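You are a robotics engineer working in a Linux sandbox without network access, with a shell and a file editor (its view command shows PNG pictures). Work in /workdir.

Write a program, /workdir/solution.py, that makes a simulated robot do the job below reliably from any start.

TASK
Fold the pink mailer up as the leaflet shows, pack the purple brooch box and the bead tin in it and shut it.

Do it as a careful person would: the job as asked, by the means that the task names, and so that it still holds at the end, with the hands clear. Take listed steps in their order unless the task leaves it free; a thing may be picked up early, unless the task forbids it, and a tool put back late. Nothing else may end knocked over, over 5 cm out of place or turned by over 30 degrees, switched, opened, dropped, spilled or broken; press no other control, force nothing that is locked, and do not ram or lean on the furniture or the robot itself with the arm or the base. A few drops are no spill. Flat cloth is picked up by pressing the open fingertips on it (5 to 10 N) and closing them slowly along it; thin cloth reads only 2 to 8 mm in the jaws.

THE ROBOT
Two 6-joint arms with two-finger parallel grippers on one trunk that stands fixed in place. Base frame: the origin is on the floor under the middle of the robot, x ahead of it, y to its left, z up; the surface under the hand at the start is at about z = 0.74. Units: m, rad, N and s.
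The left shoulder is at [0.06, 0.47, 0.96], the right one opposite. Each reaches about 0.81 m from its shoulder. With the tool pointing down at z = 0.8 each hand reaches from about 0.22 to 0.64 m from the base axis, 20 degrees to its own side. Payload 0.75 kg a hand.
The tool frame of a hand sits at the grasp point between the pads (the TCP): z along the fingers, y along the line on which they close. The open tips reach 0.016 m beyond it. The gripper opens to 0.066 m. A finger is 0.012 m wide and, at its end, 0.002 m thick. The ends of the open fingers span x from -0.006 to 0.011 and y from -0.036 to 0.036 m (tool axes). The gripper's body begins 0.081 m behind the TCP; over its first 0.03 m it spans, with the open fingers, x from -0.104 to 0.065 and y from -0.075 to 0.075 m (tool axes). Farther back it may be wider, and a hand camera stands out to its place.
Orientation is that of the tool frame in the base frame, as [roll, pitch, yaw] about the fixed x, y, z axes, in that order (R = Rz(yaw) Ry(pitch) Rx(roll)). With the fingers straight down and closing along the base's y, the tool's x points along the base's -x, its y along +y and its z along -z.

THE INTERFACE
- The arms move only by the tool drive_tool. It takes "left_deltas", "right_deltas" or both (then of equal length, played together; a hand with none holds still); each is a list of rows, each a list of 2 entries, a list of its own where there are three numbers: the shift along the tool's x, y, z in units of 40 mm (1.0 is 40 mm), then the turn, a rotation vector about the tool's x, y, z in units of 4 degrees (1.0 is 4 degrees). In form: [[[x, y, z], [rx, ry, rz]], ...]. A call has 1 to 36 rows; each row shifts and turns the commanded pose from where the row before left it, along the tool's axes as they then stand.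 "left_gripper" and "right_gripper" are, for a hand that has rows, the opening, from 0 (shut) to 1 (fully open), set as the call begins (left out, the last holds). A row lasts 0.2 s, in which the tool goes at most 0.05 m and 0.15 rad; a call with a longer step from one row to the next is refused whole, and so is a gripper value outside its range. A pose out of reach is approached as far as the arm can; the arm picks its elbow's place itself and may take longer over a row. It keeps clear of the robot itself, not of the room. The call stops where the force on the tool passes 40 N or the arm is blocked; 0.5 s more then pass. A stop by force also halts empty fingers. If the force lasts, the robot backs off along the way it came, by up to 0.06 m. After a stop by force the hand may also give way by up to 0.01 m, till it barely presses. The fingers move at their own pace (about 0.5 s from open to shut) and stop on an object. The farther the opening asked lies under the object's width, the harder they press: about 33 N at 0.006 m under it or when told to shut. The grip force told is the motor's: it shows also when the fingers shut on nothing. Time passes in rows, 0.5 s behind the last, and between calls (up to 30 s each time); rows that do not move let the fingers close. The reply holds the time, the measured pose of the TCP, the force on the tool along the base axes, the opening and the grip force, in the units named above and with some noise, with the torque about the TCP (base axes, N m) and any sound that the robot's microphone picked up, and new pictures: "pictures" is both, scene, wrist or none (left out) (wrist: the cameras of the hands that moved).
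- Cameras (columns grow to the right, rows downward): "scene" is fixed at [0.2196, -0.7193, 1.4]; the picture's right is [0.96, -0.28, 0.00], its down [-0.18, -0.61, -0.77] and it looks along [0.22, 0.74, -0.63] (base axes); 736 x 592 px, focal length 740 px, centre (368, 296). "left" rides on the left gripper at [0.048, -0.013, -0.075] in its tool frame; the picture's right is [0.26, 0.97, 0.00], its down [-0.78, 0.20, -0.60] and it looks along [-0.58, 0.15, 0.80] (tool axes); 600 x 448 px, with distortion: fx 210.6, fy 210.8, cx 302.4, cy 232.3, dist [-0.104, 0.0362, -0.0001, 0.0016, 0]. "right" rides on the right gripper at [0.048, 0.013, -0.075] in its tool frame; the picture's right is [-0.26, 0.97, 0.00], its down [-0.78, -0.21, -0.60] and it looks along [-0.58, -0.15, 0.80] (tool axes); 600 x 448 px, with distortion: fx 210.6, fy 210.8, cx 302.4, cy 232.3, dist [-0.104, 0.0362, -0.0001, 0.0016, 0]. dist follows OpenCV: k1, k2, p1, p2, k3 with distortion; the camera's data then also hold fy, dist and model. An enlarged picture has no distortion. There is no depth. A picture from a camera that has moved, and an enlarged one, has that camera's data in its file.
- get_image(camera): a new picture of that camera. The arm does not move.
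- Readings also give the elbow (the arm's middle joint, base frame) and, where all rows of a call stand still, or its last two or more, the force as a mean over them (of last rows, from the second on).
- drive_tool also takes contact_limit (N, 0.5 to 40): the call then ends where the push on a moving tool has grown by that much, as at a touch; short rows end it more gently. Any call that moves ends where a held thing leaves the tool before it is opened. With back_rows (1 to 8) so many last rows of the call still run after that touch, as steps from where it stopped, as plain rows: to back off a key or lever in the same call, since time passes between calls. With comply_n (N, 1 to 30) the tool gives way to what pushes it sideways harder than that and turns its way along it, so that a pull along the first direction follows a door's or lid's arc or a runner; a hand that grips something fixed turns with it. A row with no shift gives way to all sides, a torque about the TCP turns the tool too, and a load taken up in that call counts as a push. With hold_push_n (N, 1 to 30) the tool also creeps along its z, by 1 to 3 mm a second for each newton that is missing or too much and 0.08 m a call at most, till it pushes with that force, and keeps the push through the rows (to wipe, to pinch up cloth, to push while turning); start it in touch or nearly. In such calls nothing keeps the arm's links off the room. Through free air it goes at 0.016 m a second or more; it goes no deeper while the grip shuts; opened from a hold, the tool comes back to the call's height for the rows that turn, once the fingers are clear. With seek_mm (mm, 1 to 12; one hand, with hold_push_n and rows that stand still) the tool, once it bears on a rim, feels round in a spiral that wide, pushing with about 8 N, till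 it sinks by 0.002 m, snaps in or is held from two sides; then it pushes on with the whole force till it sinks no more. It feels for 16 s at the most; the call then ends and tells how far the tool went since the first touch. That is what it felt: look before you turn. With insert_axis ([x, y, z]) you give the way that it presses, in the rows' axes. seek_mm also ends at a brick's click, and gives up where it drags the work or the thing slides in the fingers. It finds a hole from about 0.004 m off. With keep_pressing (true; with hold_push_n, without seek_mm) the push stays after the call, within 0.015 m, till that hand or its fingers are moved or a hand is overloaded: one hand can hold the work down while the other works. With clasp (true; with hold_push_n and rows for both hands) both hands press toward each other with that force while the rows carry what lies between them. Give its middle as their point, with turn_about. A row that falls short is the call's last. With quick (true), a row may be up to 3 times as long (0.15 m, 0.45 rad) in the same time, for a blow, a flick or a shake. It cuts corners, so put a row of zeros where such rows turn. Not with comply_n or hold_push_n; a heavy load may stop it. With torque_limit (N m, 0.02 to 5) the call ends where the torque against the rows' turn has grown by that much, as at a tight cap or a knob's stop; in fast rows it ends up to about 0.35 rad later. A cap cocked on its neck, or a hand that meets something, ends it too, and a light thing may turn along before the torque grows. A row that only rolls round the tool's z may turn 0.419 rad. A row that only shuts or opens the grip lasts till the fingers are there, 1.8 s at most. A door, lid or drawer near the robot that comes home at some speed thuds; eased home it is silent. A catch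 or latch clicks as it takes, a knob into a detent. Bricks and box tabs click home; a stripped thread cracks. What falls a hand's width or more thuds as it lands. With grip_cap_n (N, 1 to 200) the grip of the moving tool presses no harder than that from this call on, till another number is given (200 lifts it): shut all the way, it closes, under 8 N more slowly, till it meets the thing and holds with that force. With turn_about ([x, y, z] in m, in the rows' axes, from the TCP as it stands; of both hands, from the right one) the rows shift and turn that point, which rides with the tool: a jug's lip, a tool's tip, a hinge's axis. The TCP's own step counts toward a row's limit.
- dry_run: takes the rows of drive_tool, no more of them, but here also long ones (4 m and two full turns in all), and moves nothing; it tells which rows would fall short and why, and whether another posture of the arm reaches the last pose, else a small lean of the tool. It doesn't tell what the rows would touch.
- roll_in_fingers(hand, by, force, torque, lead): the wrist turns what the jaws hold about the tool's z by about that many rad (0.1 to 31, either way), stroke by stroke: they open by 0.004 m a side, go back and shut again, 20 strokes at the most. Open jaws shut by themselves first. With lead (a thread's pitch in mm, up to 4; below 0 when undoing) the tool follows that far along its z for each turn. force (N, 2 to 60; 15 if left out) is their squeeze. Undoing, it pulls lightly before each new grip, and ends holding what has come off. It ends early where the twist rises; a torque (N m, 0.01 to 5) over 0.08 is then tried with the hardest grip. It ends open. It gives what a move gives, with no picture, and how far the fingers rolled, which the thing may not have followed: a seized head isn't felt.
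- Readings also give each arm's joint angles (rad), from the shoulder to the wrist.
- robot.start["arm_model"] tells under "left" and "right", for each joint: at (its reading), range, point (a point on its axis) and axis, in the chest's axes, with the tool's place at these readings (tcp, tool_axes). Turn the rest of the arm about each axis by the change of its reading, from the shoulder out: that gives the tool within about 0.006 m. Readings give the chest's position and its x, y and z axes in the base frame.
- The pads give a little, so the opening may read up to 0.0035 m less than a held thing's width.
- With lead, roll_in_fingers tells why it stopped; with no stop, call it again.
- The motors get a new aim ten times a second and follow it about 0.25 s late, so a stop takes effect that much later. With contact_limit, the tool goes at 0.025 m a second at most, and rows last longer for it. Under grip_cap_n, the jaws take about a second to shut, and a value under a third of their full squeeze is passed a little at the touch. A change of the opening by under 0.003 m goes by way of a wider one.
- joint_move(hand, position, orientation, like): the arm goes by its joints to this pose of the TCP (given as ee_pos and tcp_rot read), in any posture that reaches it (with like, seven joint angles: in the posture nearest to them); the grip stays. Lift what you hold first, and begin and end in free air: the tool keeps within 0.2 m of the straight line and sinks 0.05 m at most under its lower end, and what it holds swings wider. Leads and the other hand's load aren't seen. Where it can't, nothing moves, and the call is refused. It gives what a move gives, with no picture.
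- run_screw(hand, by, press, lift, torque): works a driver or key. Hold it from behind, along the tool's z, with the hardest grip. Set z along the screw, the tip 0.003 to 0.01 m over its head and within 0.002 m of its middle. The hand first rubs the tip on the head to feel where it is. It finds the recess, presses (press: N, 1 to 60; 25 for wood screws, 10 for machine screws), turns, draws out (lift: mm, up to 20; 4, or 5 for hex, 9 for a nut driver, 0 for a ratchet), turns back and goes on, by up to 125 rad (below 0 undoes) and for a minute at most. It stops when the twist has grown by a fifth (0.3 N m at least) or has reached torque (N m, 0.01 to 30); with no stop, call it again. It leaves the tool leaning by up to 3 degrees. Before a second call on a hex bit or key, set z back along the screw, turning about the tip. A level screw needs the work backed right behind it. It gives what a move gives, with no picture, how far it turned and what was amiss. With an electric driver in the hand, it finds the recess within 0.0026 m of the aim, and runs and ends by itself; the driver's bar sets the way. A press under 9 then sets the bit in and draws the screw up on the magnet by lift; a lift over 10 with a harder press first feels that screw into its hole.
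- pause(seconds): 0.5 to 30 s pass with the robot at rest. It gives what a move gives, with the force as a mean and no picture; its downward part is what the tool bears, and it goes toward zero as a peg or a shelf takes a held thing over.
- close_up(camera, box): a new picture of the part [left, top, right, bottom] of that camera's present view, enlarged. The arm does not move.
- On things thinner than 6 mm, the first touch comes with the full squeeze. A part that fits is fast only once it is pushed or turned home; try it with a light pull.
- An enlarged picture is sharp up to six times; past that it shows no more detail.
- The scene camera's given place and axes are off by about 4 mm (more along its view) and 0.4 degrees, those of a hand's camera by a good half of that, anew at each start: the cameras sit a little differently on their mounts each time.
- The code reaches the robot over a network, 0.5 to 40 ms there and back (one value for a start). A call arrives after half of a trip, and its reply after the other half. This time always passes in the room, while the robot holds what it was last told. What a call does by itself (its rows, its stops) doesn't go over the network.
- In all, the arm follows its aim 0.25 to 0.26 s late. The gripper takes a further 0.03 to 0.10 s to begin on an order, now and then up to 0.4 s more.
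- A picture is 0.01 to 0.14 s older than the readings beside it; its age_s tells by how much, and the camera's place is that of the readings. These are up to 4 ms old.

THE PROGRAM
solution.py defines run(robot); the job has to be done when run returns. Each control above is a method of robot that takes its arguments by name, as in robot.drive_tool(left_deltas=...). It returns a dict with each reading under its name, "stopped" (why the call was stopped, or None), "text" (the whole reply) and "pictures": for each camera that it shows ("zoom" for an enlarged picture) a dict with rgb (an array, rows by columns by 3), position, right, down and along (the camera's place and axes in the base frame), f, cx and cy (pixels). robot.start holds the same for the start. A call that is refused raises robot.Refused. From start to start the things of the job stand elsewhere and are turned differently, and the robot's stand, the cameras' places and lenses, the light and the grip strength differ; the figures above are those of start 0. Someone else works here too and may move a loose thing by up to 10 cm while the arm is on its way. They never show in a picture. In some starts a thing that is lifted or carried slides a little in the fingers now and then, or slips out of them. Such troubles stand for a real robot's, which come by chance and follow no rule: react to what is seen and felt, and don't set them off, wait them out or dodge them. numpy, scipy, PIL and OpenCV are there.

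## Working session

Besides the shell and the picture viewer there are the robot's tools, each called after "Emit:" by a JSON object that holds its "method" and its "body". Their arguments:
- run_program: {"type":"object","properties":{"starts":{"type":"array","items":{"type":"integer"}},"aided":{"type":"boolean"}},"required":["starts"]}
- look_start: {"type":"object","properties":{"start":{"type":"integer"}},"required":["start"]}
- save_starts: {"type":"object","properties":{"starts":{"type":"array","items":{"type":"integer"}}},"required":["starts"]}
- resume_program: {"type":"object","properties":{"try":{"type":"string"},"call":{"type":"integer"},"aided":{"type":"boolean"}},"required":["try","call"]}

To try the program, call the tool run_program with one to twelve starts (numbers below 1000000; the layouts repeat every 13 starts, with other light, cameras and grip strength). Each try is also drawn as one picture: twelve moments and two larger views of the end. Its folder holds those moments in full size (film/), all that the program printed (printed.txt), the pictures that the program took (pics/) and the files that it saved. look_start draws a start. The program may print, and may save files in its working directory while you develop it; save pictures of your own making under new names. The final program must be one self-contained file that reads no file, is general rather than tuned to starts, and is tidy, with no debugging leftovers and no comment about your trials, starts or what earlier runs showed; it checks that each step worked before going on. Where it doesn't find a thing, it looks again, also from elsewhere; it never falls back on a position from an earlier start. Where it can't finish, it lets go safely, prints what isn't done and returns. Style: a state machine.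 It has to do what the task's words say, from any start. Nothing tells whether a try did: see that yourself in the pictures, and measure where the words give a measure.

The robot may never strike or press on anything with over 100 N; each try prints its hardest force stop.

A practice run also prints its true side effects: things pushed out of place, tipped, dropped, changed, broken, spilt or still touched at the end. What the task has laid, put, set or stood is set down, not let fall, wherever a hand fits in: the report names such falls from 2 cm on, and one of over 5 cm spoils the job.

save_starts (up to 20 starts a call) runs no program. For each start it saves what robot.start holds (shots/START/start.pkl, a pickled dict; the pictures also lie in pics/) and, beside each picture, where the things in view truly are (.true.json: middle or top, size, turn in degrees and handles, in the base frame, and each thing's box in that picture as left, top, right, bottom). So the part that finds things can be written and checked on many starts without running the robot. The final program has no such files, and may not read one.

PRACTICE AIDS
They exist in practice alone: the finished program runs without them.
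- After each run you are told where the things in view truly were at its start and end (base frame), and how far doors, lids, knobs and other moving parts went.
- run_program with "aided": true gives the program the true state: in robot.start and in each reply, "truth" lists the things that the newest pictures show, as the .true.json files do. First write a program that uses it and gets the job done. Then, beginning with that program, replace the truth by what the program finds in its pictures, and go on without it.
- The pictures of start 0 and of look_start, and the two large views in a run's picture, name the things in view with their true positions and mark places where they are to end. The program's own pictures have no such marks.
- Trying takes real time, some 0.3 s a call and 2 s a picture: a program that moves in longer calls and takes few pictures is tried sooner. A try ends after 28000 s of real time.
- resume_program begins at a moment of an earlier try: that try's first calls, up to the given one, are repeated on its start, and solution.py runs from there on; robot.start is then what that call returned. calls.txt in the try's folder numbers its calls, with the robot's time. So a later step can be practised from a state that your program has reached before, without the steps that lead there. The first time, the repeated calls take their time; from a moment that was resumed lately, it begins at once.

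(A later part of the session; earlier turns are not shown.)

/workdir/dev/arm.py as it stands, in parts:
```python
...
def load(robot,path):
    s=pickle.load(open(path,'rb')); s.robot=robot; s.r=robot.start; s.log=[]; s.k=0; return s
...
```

```bash
cd /workdir; cat dev/st.py; cat dev/blank.py; cat dev/a3.py; ls runs/020_start11; cat runs/020_start11/printed.txt
```

```text
from arm import *
U,V,Z=np.eye(3)
sin=lambda a: np.sin(np.radians(a)); cos=lambda a: np.cos(np.radians(a))
HAND={-1:'left',1:'right'}
MID=(0.002,0,0.016)
def about(p,R): p=np.array(p,float)/1000; return T_(p-R@p,R)
def tool(back,cam):
    z=-unit(back); x=unit(np.array(cam,float)-z*(z@np.array(cam,float))); return np.c_[x,np.cross(z,x),z]
def finger(R,d,w=0.066): return (0.002,np.sign(R[:,1]@d)*w/2,0.016)
def locate(g):
    o={}
    for c in ('scene',)+HANDS:
        g.snap('view',c)
        for t in g.r.get('truth',[]):
            if 'now' in t: o[''.join(w[0] for w in t['name'].split()[2:])]=t['now']
            if t['name']=='pink mailer': o['M']=(t['centre'],t['yaw'],t.get('tilt'))
        if 'M' in o: break
    reframe(g,o['M'][0],o['M'][1]); print(f'[{g.n}]',' '.join(f'{k}={v}' for k,v in o.items() if k=='M' or abs(v)>0.7)); return o
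def show(g,tag,cams=('scene',)): print(tag,allang(g,cams)); g.tell('   ')
def lift(g,h,z=60):
    a=g.arms[h]; T=a.want().copy(); T[2,3]+=max(0,z-tipat(a)[2])/1000; g.move(**{h:T},push={h:[0,0,0]})
def press(g,h,p,R,F=18,z=25,grip=0):
    b=g.arms[h]; b.tip=MID; u,v=p
    g.move(**{h:[at([u,v,z],R),at([u,v,10],R)]},push={h:[0,0,0]},grip={h:grip})
    g.move(mm=3,**{h:at([u,v,5.5],R)}); g.move(**{h:at([u,v,5.5],R)},push={h:[0,0,-F]},hold=3)

def pry(g,h,o,n,L,cam,F=7,top=20,wait=5):
    a=g.arms[h]; R=tool(n*sin(6)+Z*cos(6),cam); a.tip=finger(R,n)
    d=lambda th: n*cos(th)+Z*sin(th)
    P=lambda r,th,dz=0.7: at(o+r*d(th)+Z*dz,R,a.tip)
    g.move(**{h:[P(L+4,0,80),P(L+3.5,0,8)]},grip={h:1}); g.move(mm=3,**{h:P(L+3.5,0)}); g.tell('down',h)
    g.move(**{h:P(L,0)},push={h:-F*n-2*Z},hold=3); g.tell('pushed')
    g.move(mm=14,**{h:[P(L,t) for t in np.linspace(0,top,5)[1:]]},push={h:-F*d(top/2)},pic='wrist'); g.keep('up',g.r['pictures'][h]); g.tell('up',h)
    g.call('pause',seconds=wait)
    g.move(**{h:P(L+14,top)},push={h:0*n},hold=1)

def scoop(g,h,o,n,L,cam,tilt=48,depth=13):
    a=g.arms[h]; R=tool(n*sin(tilt)+Z*cos(tilt),cam); a.tip=finger(R,n)
    P=lambda th,r=L-depth,dz=3: at(o+r*(n*cos(th)+Z*sin(th))+Z*dz,R,a.tip)
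    g.move(**{h:[P(0,L+12,30),P(0,L+8,9)]},grip={h:1}); g.move(mm=3,**{h:P(0,L+6)}); g.move(mm=3,**{h:P(0)},push={h:-2*n}); g.tell('under',h)
    return P
def trim(g,h,n=2,most=10):
    """lean harder till the fingertip is where it is wanted"""
    a=g.arms[h]
    for _ in range(n):
        e=(tipat(a)-(a.where(g.r)@np.r_[a.tip,1])[:3]*1000)/1000
        if np.linalg.norm(e)<0.003: break
        T,J,_=a.chain.fk(a.q,True); r=T[:3,:3]@a.tip; Jt=a.M[:3,:3].T@(J[:3]+np.cross(J[3:].T,r).T)
        C=Jt@np.diag(1/KP)@Jt.T; F=a.push+np.linalg.solve(C+np.eye(3)*0.0006,e)
        F*=min(1,most/np.linalg.norm(F)); g.move(**{h:a.want()},push={h:F},hold=2); g.tell(f'trim {F.round(1)}',h)
def back_wall(g,s,top=85):
    h=HAND[s]; k=HAND[-s]; a=g.arms[h]; n=s*U; v=190
    press(g,k,(-s*60,196),tool(-n*sin(35)+Z*cos(35),n))
    o=np.array([s*86.5,196,0]); pry(g,h,o,n,52.8,-V,top=22); locate(g)
    P=scoop(g,h,o,n,52.8,-V); g.move(mm=5,**{h:[P(15),P(30)]},push={h:0*n})
    a.tip=MID
    def G(e,th=0,r=20): return about([0,61.5,1.4],Rx(th))@about([s*86.5,0,1.4],Ry(-s*e))@at([s*(86.5+r),v,1.4],tool(n,-V))
    g.move(**{h:G(36,r=30)},grip={h:0.4}); g.move(**{h:G(36)},grip={h:0},hold=3); print(g.r[h+'_width'])
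    hp=(-s*20,-45); lift(g,k,25); press(g,k,hp,tool([-s*0.6,0,0.8],n),F=15); locate(g)
    g.save('g')
    E=lambda t: np.interp(t,[0,80],[36,8])
    g.move(mm=10,**{h:[G(E(t),t) for t in range(10,41,10)]})
    reframe(g,(0.345,0),-90)
    g.move(mm=6,**{h:G(E(40),40),k:at([*hp,5.5],tool([-s*0.6,-0.3,0.74],n))},push={k:[0,3,-6]}); g.tell('slid')
    g.move(**{k:g.arms[k].want()},push={k:[0,0,-18]},hold=2); locate(g)
    g.move(mm=10,**{h:[G(E(t),t) for t in np.linspace(40,top,5)[1:]]},push={h:[0,-2,0.5]}); show(g,'top',('scene',h))
    g.call('pause',seconds=2)
    g.move(mm=10,**{h:[G(8,t) for t in range(top-10,49,-10)]},push={h:0*n})
    g.move(**{h:G(8,45)},grip={h:0.6},hold=2); g.move(**{h:G(8,45,75)}); locate(g)
def over_back(g,s,top=138):
    h=HAND[s]; a=g.arms[h]; a.tip=MID
    R=tool([s*0.72,0.52,0.46],-Z)
    P=lambda th,u=75,r=48: at([s*u,61.5+r*cos(th),r*sin(th)],R)
    N=lambda th: np.array([0,-sin(th),cos(th)])
    g.move(**{h:[P(20,200,100),P(15,150,75)]},grip={h:0}); g.move(mm=8,**{h:P(22)}); show(g,'behind')
    g.move(mm=8,**{h:[P(t) for t in range(30,91,15)]},push={h:3*N(80)}); show(g,'90')
    g.move(mm=8,**{h:[P(t) for t in np.linspace(90,top-3,5)]},push={h:4*N(top-15)}); show(g,'top'); trim(g,h); show(g,'top'); g.call('pause',seconds=4)
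    g.move(mm=8,**{h:[P(t) for t in np.linspace(top,60,6)]+[P(50,170,80)]},push={h:0*U}); locate(g)
import cv2
from kin import *
from scipy.optimize import least_squares
from scipy.ndimage import map_coordinates, gaussian_filter1d
TH=0.0028
half=[(0,296.3),(61,296.3),(69,295),(76,290),(81,283),(83,274.5),(82.6,241.8),(87.3,241.8),(87.3,234.6),(139.2,217),(139.3,175.5),(130.5,161.2),(122,147.8),(113.4,138),(104.6,130.8),(96,126.3),None,
(94.8,119.8),(128,117.7),(152.6,104.3),(152.6,68.6),None,(159.4,58.7),(166,58.3),(225.3,55.4),(225.3,45),None,(225.3,20),(225.3,-20),None,(225.3,-45),(225.3,-55.4),(166,-58.3),(159.4,-58.7),None,
(152.6,-68.6),(152.6,-103.8),(128,-117.3),(94.8,-119.4),None,(94.8,-121.8),(11,-121.8),None]
def outline(step=4):
    P=[];N=[]
    for a,b in zip(half,half[1:]):
        if a is None or b is None: continue
        a=np.array(a,float);b=np.array(b,float);L=np.linalg.norm(b-a)
        if L<6: continue
        n=max(1,int((L-2)/step)); d=(b-a)/L
        for t in (np.arange(n)+.5)/n:
            for s in (1,-1):
                p=a+d*(1+t*(L-2)); P.append([s*p[0],p[1],TH*1000]); N.append([s*-d[1],d[0],0])
    return np.array(P)/1000,np.array(N,float)
OP,ON=outline()
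def camT(p): return T_(p['position'],np.c_[p['right'],p['down'],p['along']])
def proj(p,Tc,X):
    d=(X-Tc[:3,3])@Tc[:3,:3]; z=np.maximum(d[...,2],1e-3); x=d[...,0]/z; y=d[...,1]/z
    if 'dist' in p:
        k1,k2,p1,p2,k3=p['dist']; r2=np.minimum(x*x+y*y,6); g=1+r2*(k1+r2*(k2+r2*k3))
        x,y=x*g+2*p1*x*y+p2*(r2+2*x*x),y*g+p1*(r2+2*y*y)+2*p2*x*y
    return np.stack([p['cx']+p['f']*x,p['cy']+p.get('fy',p['f'])*y],-1)
def pinkness(rgb):
    f=cv2.GaussianBlur(rgb.astype('f4'),(0,0),0.6)
    return (0.55*f[...,0]+0.7*f[...,2]-1.25*f[...,1])/(f.mean(-1)+25)
def delta(T,x):
    return T_(T[:3,3]+x[:3],Ro.from_rotvec(x[3:]).as_matrix()@T[:3,:3])
def edges(p,Tc,rng,F):
    uv=proj(p,Tc,OP); uv2=proj(p,Tc,OP+0.001*ON); tg=proj(p,Tc,OP+0.001*np.cross(ON,[0,0,1]))-uv
    n=np.c_[tg[:,1],-tg[:,0]]; n/=np.linalg.norm(n,axis=1)[:,None]+1e-9; n*=np.sign(((uv2-uv)*n).sum(1))[:,None]
    s=np.arange(-rng-3,rng+3.01,0.5); S=uv[:,None]+s[None,:,None]*n[:,None]
    H,W=F.shape
    prof=map_coordinates(F,[S[...,1]-.5,S[...,0]-.5],order=1,mode='nearest')
    lum=map_coordinates(p['rgb'].mean(-1),[S[...,1]-.5,S[...,0]-.5],order=1,mode='nearest')
    g=-gaussian_filter1d(prof,1.5,axis=1,order=1)
    g[:,:6]=0; g[:,-6:]=0
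    k=g.argmax(1); i=np.arange(len(k)); k=np.clip(k,6,len(s)-7)
    off=s[k]+0.5*0.5*(g[i,k-1]-g[i,k+1])/np.minimum(g[i,k-1]-2*g[i,k]+g[i,k+1],-1e-9)
    E=uv+off[:,None]*n
    ok=(prof[i,k-6]>0.12)&(prof[i,k+6]<0.06)&(lum[i,k+6]>0.4*lum[i,k-6])&(E.min(1)>4)&(E[:,0]<W-4)&(E[:,1]<H-4)&(((OP-Tc[:3,3])@Tc[:3,2])>0.02)&(np.abs(off)<rng)
    return OP[ok],E[ok],n[ok]
def fit(p,Tc,ranges=(25,18,12,8,5,3,3)):
    F=pinkness(p['rgb'])
    for rng in ranges:
        X,E,n=edges(p,Tc,rng,F)
        if len(X)<10: return Tc,0,9,None
        f=lambda x: np.r_[((proj(p,delta(Tc,x),X)-E)*n).sum(1),x[:3]*rng*20,x[3:]*rng*2]
        o=least_squares(f,np.zeros(6),loss='cauchy',f_scale=max(0.4,rng/6),x_scale=[.01]*3+[.03]*3); Tc=delta(Tc,o.x)
    r=o.fun[:-6]
    return Tc,int((np.abs(r)<1).sum()),np.median(np.abs(r)),(X,E,n)
import sys,pickle,cv2
sys.path.insert(0,'/workdir/dev')
from blank import *
st,log=pickle.load(open('/workdir/runs/004_start11/log.pkl','rb'))
ch={h:Chain(st['arm_model'][h]) for h in('left','right')}
out=pickle.load(open('/workdir/dev/cal11.pkl','rb'))
M0=T_([0.304,0.0,0.74],Rz(-87.7))
def grav(c,q):
    T,J,P=c.fk(q,True); A=J[3:].T
    coms=[(0.79,(P[1]+P[2])/2,1),(0.7,(P[2]+P[4])/2,2),(0.1,P[4],4),(0.65,T[:3,3]-0.12*T[:3,2]-0.02*T[:3,0],5)]
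    tau=np.zeros(6)
    for m,x,last in coms:
        for i in range(last+1): tau[i]+=A[i]@np.cross(x-P[i],[0,0,-9.81*m])
    return tau
for h in ch:
    O=[o for o in out if o[0]==h]; c=ch[h]
    G=[grav(c,o[1]) for o in O]
    for mode in ('off','off+cam','off+cam+grav','off+cam+grav+dir','off+cam+grav+sgn','off+cam+grav+len','off+cam+grav+scale'):
        def model(x,k):
            o=O[k]; q=o[1]+x[:6]
            if 'grav' in mode: q=q+x[12:18]*G[k]
            if 'dir' in mode: q=q+x[21:27]*(o[1]-o[7])*100*0.01
            if 'sgn' in mode: q=q+x[21:27]*np.tanh(G[k]/0.1)
            if 'scale' in mode: q=q+x[21:27]*(o[1]-np.array([.7,.6,1.5,.5,1,0]))
            T=c.fk(q)
            if 'len' in mode: T=T_(x[21:24])@T
            return T_([x[18],x[19],0])@T
        def res(x,full=False):
            r=[]
            for k,o in enumerate(O):
                T=model(x,k)
                Tc=T@(T_(x[6:9],Ro.from_rotvec(x[9:12]).as_matrix()) if 'cam' in mode else np.eye(4))@o[4]
                Tm=o[3]@o[4]
                d=np.linalg.inv(Tc)@Tm; tcp=np.linalg.inv(o[4])[:,3]
                r.append(np.r_[((Tm@tcp)-(Tc@tcp))[:3]*1000,np.degrees(Ro.from_matrix(Tm[:3,:3]@Tc[:3,:3].T).as_rotvec())*3])
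            if full: return np.array(r)
            return np.r_[np.ravel(r),x[:6]/0.1,x[6:9]/0.004,x[9:12]/0.007,x[12:18]/0.1,x[18:21]/0.001,x[21:27]/(1 if 'dir' in mode else 0.1)]
        o=least_squares(res,np.zeros(27),x_scale=0.01); x=o.x; r=res(x,True)
        print(h,mode,'rms',r.std(0).round(2)); print('   off',np.degrees(x[:6]).round(2),'cam',(x[6:9]*1000).round(1),np.degrees(x[9:12]).round(2),'grav',np.degrees(x[12:18]).round(2),'xy',(x[18:20]*1000).round(1),'extra',x[21:27].round(4))
a.pkl
b.pkl
calls.txt
film
film.png
g.pkl
log.pkl
pics
printed.txt
s001.png
s002.png
s003.png
s004.png
s005.png
s006.png
s007.png
s008.png
s009.png
s010.png
s011.png
s012.png
s013.png
solution.py
[4] M=([0.306, 0.002, 0.741], -88.0, 0)
[10] down: l at [-144.8  194.1    1.7] err [-2.  -1.9  1. ] F [-5. -7. 11.]  M=[0.305, 0.001, 0.742],-88.0,0
[11] pushed: l at [-136.8  196.     1.7] err [ 2.5 -0.   1. ] F [-17. -12.   9.] r at [ 58.5 197.5   5.4] err [-1.5  1.5 -0.1] F [ 5. -9. 23.]  M=[0.305, 0.001, 0.742],-88.0,0
[12] up: l at [-133.6  197.2   18.6] err [ 1.8  1.2 -1.9] F [-4.  2. -8.]  M=[0.306, 0.002, 0.742],-88.0,0 llw=19
[15] M=([0.306, 0.002, 0.742], -88.0, 0) llw=7.0
[18] under: l at [-129.   197.7    3.3] err [-2.7  1.7  0.3] F [-10.  -9.  10.]  M=[0.306, 0.002, 0.742],-88.0,0 llw=10
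0.0016
[26] M=([0.31, -0.001, 0.741], -89.0, 0) llw=33.9
SAVED g call 26
[28] slid: l at [-107.6  156.3   87.5] err [-2.6  1.2 -2.2] F [-3. -9.  4.] r at [ 18.3 -45.5   6.9] err [-1.7 -0.5  1.4] F [-1. -3. 15.]  M=[0.34, -0.002, 0.744],-91.0,2 llw=23 fw=2 row=1 l=9 bw=27
[30] M=([0.339, -0.003, 0.743], -91.0, 1) llw=23.3 fw=1.8 l=7.5 bw=29.2
top M=([0.34, -0.004, 0.742], -91.0, 0) llw=10.7 fw=1.4 bw=78.1 l=6.3
[33]    : l at [-112.2   75.7  129.7] err [-5.9  5.8  0. ] F [ -2.  10. -14.] r at [ 17.7 -39.3   5.6] err [ 0.  -0.6  0.1] F [-2.  2. 24.]  M=[0.34, -0.004, 0.742],-91.0,0 llw=11 fw=1 row=1 bw=78 l=6
[38] M=([0.34, -0.004, 0.741], -91.0, 0) fw=1.3 llw=21.5 bw=35.9
SAVED a call 38
behind M=([0.34, -0.004, 0.741], -91.0, 0) fw=1.3 llw=24.9 bw=36.6
[41]    : l at [-77.1 109.5  16.8] err [-2.1  3.5 -1.2] F [ -9. -14.   8.] r at [ 17.2 -40.4   5.6] err [ 0.5 -0.7  0.1] F [-5.  2. 25.]  M=[0.34, -0.004, 0.741],-91.0,0 fw=1 llw=25 bw=37 row=1
90 M=([0.34, -0.004, 0.741], -91.0, 0) fw=1.3 llw=24.9 bw=91.3
[43]    : l at [-76.1  63.3  48.9] err [-1.1  1.8  0.9] F [ 6. 18. -4.] r at [ 17.3 -40.5   5.6] err [ 0.6 -0.8  0.1] F [-3.  1. 25.]  M=[0.34, -0.004, 0.741],-91.0,0 fw=1 llw=25 bw=91 row=1
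top M=([0.34, -0.004, 0.741], -91.0, 0) fw=1.3 llw=24.9 bw=120.5 l=-5.0
[45]    : l at [-77.   40.2  43.9] err [-2.  12.6 10. ] F [ 4. 18.  0.] r at [ 17.3 -40.6   5.6] err [ 0.6 -0.9  0.1] F [-2.  1. 24.]  M=[0.34, -0.004, 0.741],-91.0,0 fw=1 llw=25 bw=120 l=-5 row=1
[46] trim [-0.1 -6.5 -6.7]: l at [-77.1  38.8  43.4] err [-2.1 11.2  9.4] F [ 4. 18.  2.]  M=[0.339, -0.004, 0.741],-91.0,0 fw=1 llw=25 bw=122 l=-8 row=1
[47] trim [-0.  -6.5 -7.6]: l at [-77.1  38.6  43.3] err [-2.1 11.1  9.3] F [-0. 13.  4.]  M=[0.339, -0.004, 0.741],-91.0,0 fw=1 llw=25 bw=122 l=-8 row=1
top M=([0.339, -0.004, 0.741], -91.0, 0) fw=1.3 llw=24.9 bw=122.3 l=-8.3
[48]    : l at [-77.1  38.6  43.3] err [-2.1 11.1  9.3] F [-0. 13.  4.] r at [ 17.3 -40.7   5.5] err [ 0.6 -1.  -0. ] F [-1.  0. 25.]  M=[0.339, -0.004, 0.741],-91.0,0 fw=1 llw=25 bw=122 l=-8 row=1
[51] M=([0.339, -0.005, 0.741], -91.0, 0) fw=1.3 llw=24.9 bw=66.4
SAVED b call 51
```

```bash
cd /workdir; python3 mont.py v/a.png 2 736 runs/020_start11/s009.png runs/020_start11/s010.png runs/020_start11/s012.png runs/020_start11/s013.png; ls shots/11 shots/11/pics; cat mont.py
```

```text
shots/11:
pics
start.pkl

shots/11/pics:
000_left.json
000_left.png
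000_left.true.json
000_right.json
000_right.png
000_right.true.json
000_scene.json
000_scene.png
000_scene.true.json
import sys
from PIL import Image
out=sys.argv[1]; cols=int(sys.argv[2]); W=int(sys.argv[3]); fs=sys.argv[4:]
ims=[Image.open(f).convert('RGB') for f in fs]
ims=[i.resize((W,int(i.height*W/i.width)),Image.LANCZOS) for i in ims]
H=max(i.height for i in ims); rows=(len(ims)+cols-1)//cols
M=Image.new('RGB',(W*cols,H*rows))
for k,im in enumerate(ims): M.paste(im,((k%cols)*W,(k//cols)*H))
M.save(out)
```

View /workdir/v/a.png

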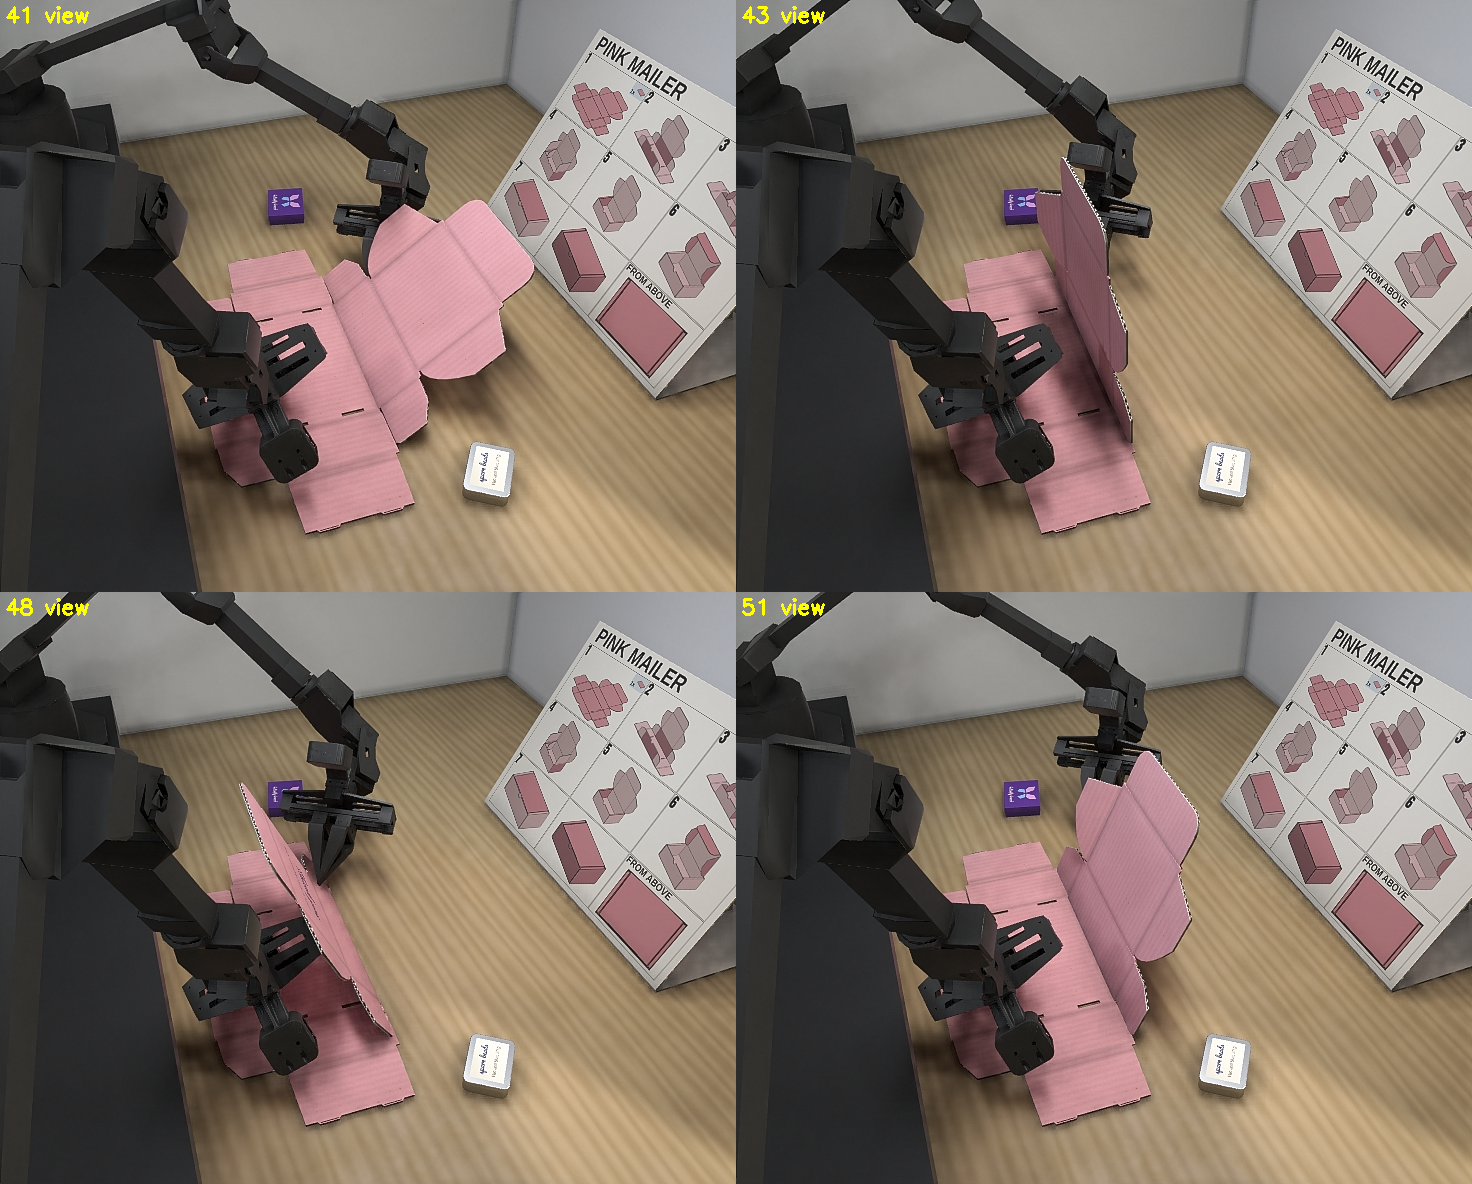

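```bash
cd /workdir; python3 - <<'E'
import pickle,json,numpy as np
for n in range(13):
    s=pickle.load(open(f'shots/{n}/start.pkl','rb'))
    t=json.load(open(f'shots/{n}/pics/000_scene.true.json'))
    if n==0: print(s.keys()); print(json.dumps(t)[:2500]); print({k:(v if k!='rgb' else v.shape) for k,v in s['pictures']['left'].items()})
    print(n,s['chest position'],s['chest axes'][0],s['left_ee_pos'],s['right_ee_pos'],s['pictures']['scene']['position'],round(s['pictures']['scene']['f']))
E
python3 -c "import mujoco" ; python3 -c "import numba"; python3 -c "import matplotlib"; python3 --version; python3 -c "import scipy,numpy,cv2; print(scipy.__version__,numpy.__version__,cv2.__version__)"
```

```text
dict_keys(['stopped', 'text', 'clock', 'left_ee_pos', 'left_tcp_rot', 'left_contact_force', 'left_torque', 'left_width', 'left_gripper_force', 'left_joint angles', 'left_elbow', 'right_ee_pos', 'right_tcp_rot', 'right_contact_force', 'right_torque', 'right_width', 'right_gripper_force', 'right_joint angles', 'right_elbow', 'chest position', 'chest axes', 'pictures', 'arm_model'])
{"time_s": 0.0, "things": [{"name": "pink mailer", "centre": [0.333, 0.057, 0.741], "size": [0.196, 0.123, 0.003], "yaw": -123.0, "tilt": 0, "foot_top_z": [0.74, 0.743], "box": [212, 255, 350, 362]}, {"name": "purple brooch box", "centre": [0.285, 0.367, 0.749], "size": [0.075, 0.054, 0.018], "yaw": 43.0, "tilt": 0, "foot_top_z": [0.74, 0.758], "box": [192, 172, 247, 209]}, {"name": "pink mailer inside", "top": [0.337, 0.055, 0.743], "size": [0.152, 0.096], "yaw": -123.0}, {"name": "bead tin", "centre": [0.316, -0.266, 0.748], "size": [0.062, 0.046, 0.017], "yaw": -38.0, "tilt": 0, "foot_top_z": [0.74, 0.757], "box": [295, 465, 364, 524]}, {"name": "pink mailer right back ear", "centre": [0.343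, -0.095, 0.741], "handles": [[0.328, -0.111, 0.741]], "moves": "turns", "axis": [-0.84, 0.54, 0.0], "pivot": [0.36, -0.073, 0.741], "now": 0.0, "shut_open": [90.0, 0.0], "box": [290, 359, 347, 400]}, {"name": "pink mailer left inner wall", "centre": [0.44, 0.222, 0.741], "handles": [[0.452, 0.241, 0.741]], "moves": "turns", "axis": [0.84, -0.54, 0.0], "pivot": [0.424, 0.197, 0.741], "now": 0.0, "shut_open": [90.0, 0.0], "box": [290, 212, 371, 243]}, {"name": "pink mailer left wall top", "centre": [0.422, 0.194, 0.741], "moves": "turns", "axis": [0.84, -0.54, 0.0], "pivot": [0.42, 0.191, 0.741], "now": 0.0, "shut_open": [90.0, 0.0], "box": [288, 231, 362, 246]}, {"name": "pink mailer right outer wall", "centre": [0.263, -0.051, 0.741], "moves": "turns", "axis": [-0.84, 0.54, 0.0], "pivot": [0.28, -0.025, 0.741], "now": 0.0, "shut_open": [90.0, 0.0], "box": [190, 341, 302, 397]}, {"name": "pink mailer right wall top", "centre": [0.245, -0.079, 0.741], "moves": "turns", "axis": [-0.84, 0.54, 0.0], "pivot": [0.247, -0.076, 0.741], "now": 0.0, "shut_open": [90.0, 0.0], "box": [191, 374, 282, 399]}, {"name": "pink mailer left outer wall", "centre": [0.404, 0.166, 0.741], "moves": "turns", "axis": [0.84, -0.54, 0.0], "pivot": [0.387, 0.14, 0.741], "now": 0.0, "shut_open": [90.0, 0.0], "box": [271, 232, 363, 270]}, {"name": "pink mailer right lid wing", "centre": [0.428, -0.135, 0.741], "handles": [[0.427, -0.16, 0.741]], "moves": "turns", "axis": [-0.84, 0.54, 0.0], "pivot": [0.438, -0.114, 0.741], "now": 0.0, "shut_open": [90.0, 0.0], "box": [352, 365, 439, 412]}, {"name": "pink mailer back wall", "centre": [0.411, 0.007, 0.741], "moves": "turns", "axis": [-0.54, -0.84, 0.0], "pivot": [0.385, 0.024, 0.741], "now": -0.0, "shut_open": [90.0, 0.0], "box": [303, 271, 390, 370
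{'position': array([0.379 , 0.2572, 1.0747]), 'right': array([-0.2504,  0.9681,  0.0102]), 'down': array([0.785 , 0.1968, 0.5874]), 'along': array([ 0.5667,  0.1551, -0.8092]), 'f': 210.6, 'cx': 302.4, 'cy': 232.3, 'fy': 210.8, 'dist': array([-1.04e-01,  3.62e-02, -1.00e-04,  1.60e-03,  0.00e+00]), 'model': 'radial', 'age_s': 0.044, 'rgb': (448, 600, 3)}
0 [0.0001, -0.0, 0.9601] [1.0, -0.0004, 0.0] [0.4277, 0.2705, 0.9984] [0.3422, -0.0843, 0.9996] [ 0.2196 -0.7193  1.4   ] 740
1 [0.0002, -0.0, 0.9601] [1.0, -0.0004, 0.0] [0.3606, 0.2101, 0.9925] [0.3401, -0.0914, 1.0265] [-0.0338  0.1955  2.0703] 813
2 [-0.0001, 0.0, 0.96] [1.0, -0.0004, 0.0] [0.3268, 0.1348, 1.0526] [0.3631, -0.2047, 1.0061] [0.2391 0.4862 1.6061] 566
3 [0.0, 0.0001, 0.9601] [1.0, -0.0004, 0.0] [0.3717, 0.1887, 0.9791] [0.3436, -0.0771, 0.9902] [-0.2808 -0.7527  2.2727] 813
4 [0.0001, -0.0002, 0.96] [1.0, -0.0004, 0.0] [0.4594, 0.306, 0.9936] [0.3498, -0.0389, 1.0034] [-0.3211 -0.7917  2.1419] 813
5 [0.0, -0.0, 0.9601] [1.0, -0.0004, 0.0] [0.361, 0.2099, 1.0186] [0.3398, -0.0923, 1.0315] [ 0.2302 -0.6203  1.4321] 656
6 [-0.0, 0.0001, 0.9598] [1.0, 0.0, 0.0] [0.3457, 0.2353, 1.045] [0.2804, -0.0665, 1.0579] [ 0.2628 -0.7083  1.3544] 716
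7 [0.0002, -0.0002, 0.9601] [1.0, -0.0004, 0.0] [0.3227, 0.1442, 1.0093] [0.3507, -0.6848, 0.988] [ 0.1366 -0.6828  1.7606] 813
8 [0.0001, -0.0, 0.9601] [1.0, -0.0004, 0.0] [0.4635, 0.3313, 1.0086] [0.3521, -0.0248, 1.0144] [-0.1819 -0.9751  2.1089] 813
9 [0.0, -0.0, 0.9601] [1.0, 0.0, 0.0] [0.3757, 0.2548, 1.0026] [0.2874, -0.0266, 1.0556] [0.1078 0.0237 1.7371] 602
10 [0.0001, -0.0001, 0.9602] [1.0, -0.0004, 0.0] [0.3611, 0.2915, 0.9783] [0.2877, -0.0095, 0.9451] [-0.4896 -0.6917  2.0223] 813
11 [-0.0, 0.0001, 0.9601] [1.0, -0.0004, 0.0] [0.3711, 0.191, 1.0221] [0.3313, -0.1194, 0.9998] [ 0.2046 -0.6317  1.3751] 738
12 [0.0001, -0.0002, 0.96] [1.0, 0.0, 0.0] [0.3598, 0.212, 0.9884] [0.283, -0.0548, 1.0262] [ 0.3618 -0.5909  1.4877] 677
Python 3.13.15
1.16.1 2.3.5 4.12.0Traceback (most recent call last):
  File "<string>", line 1, in <module>
    import numba
ModuleNotFoundError: No module named 'numba'
Traceback (most recent call last):
  File "<string>", line 1, in <module>
    import matplotlib
ModuleNotFoundError: No module named 'matplotlib'
```

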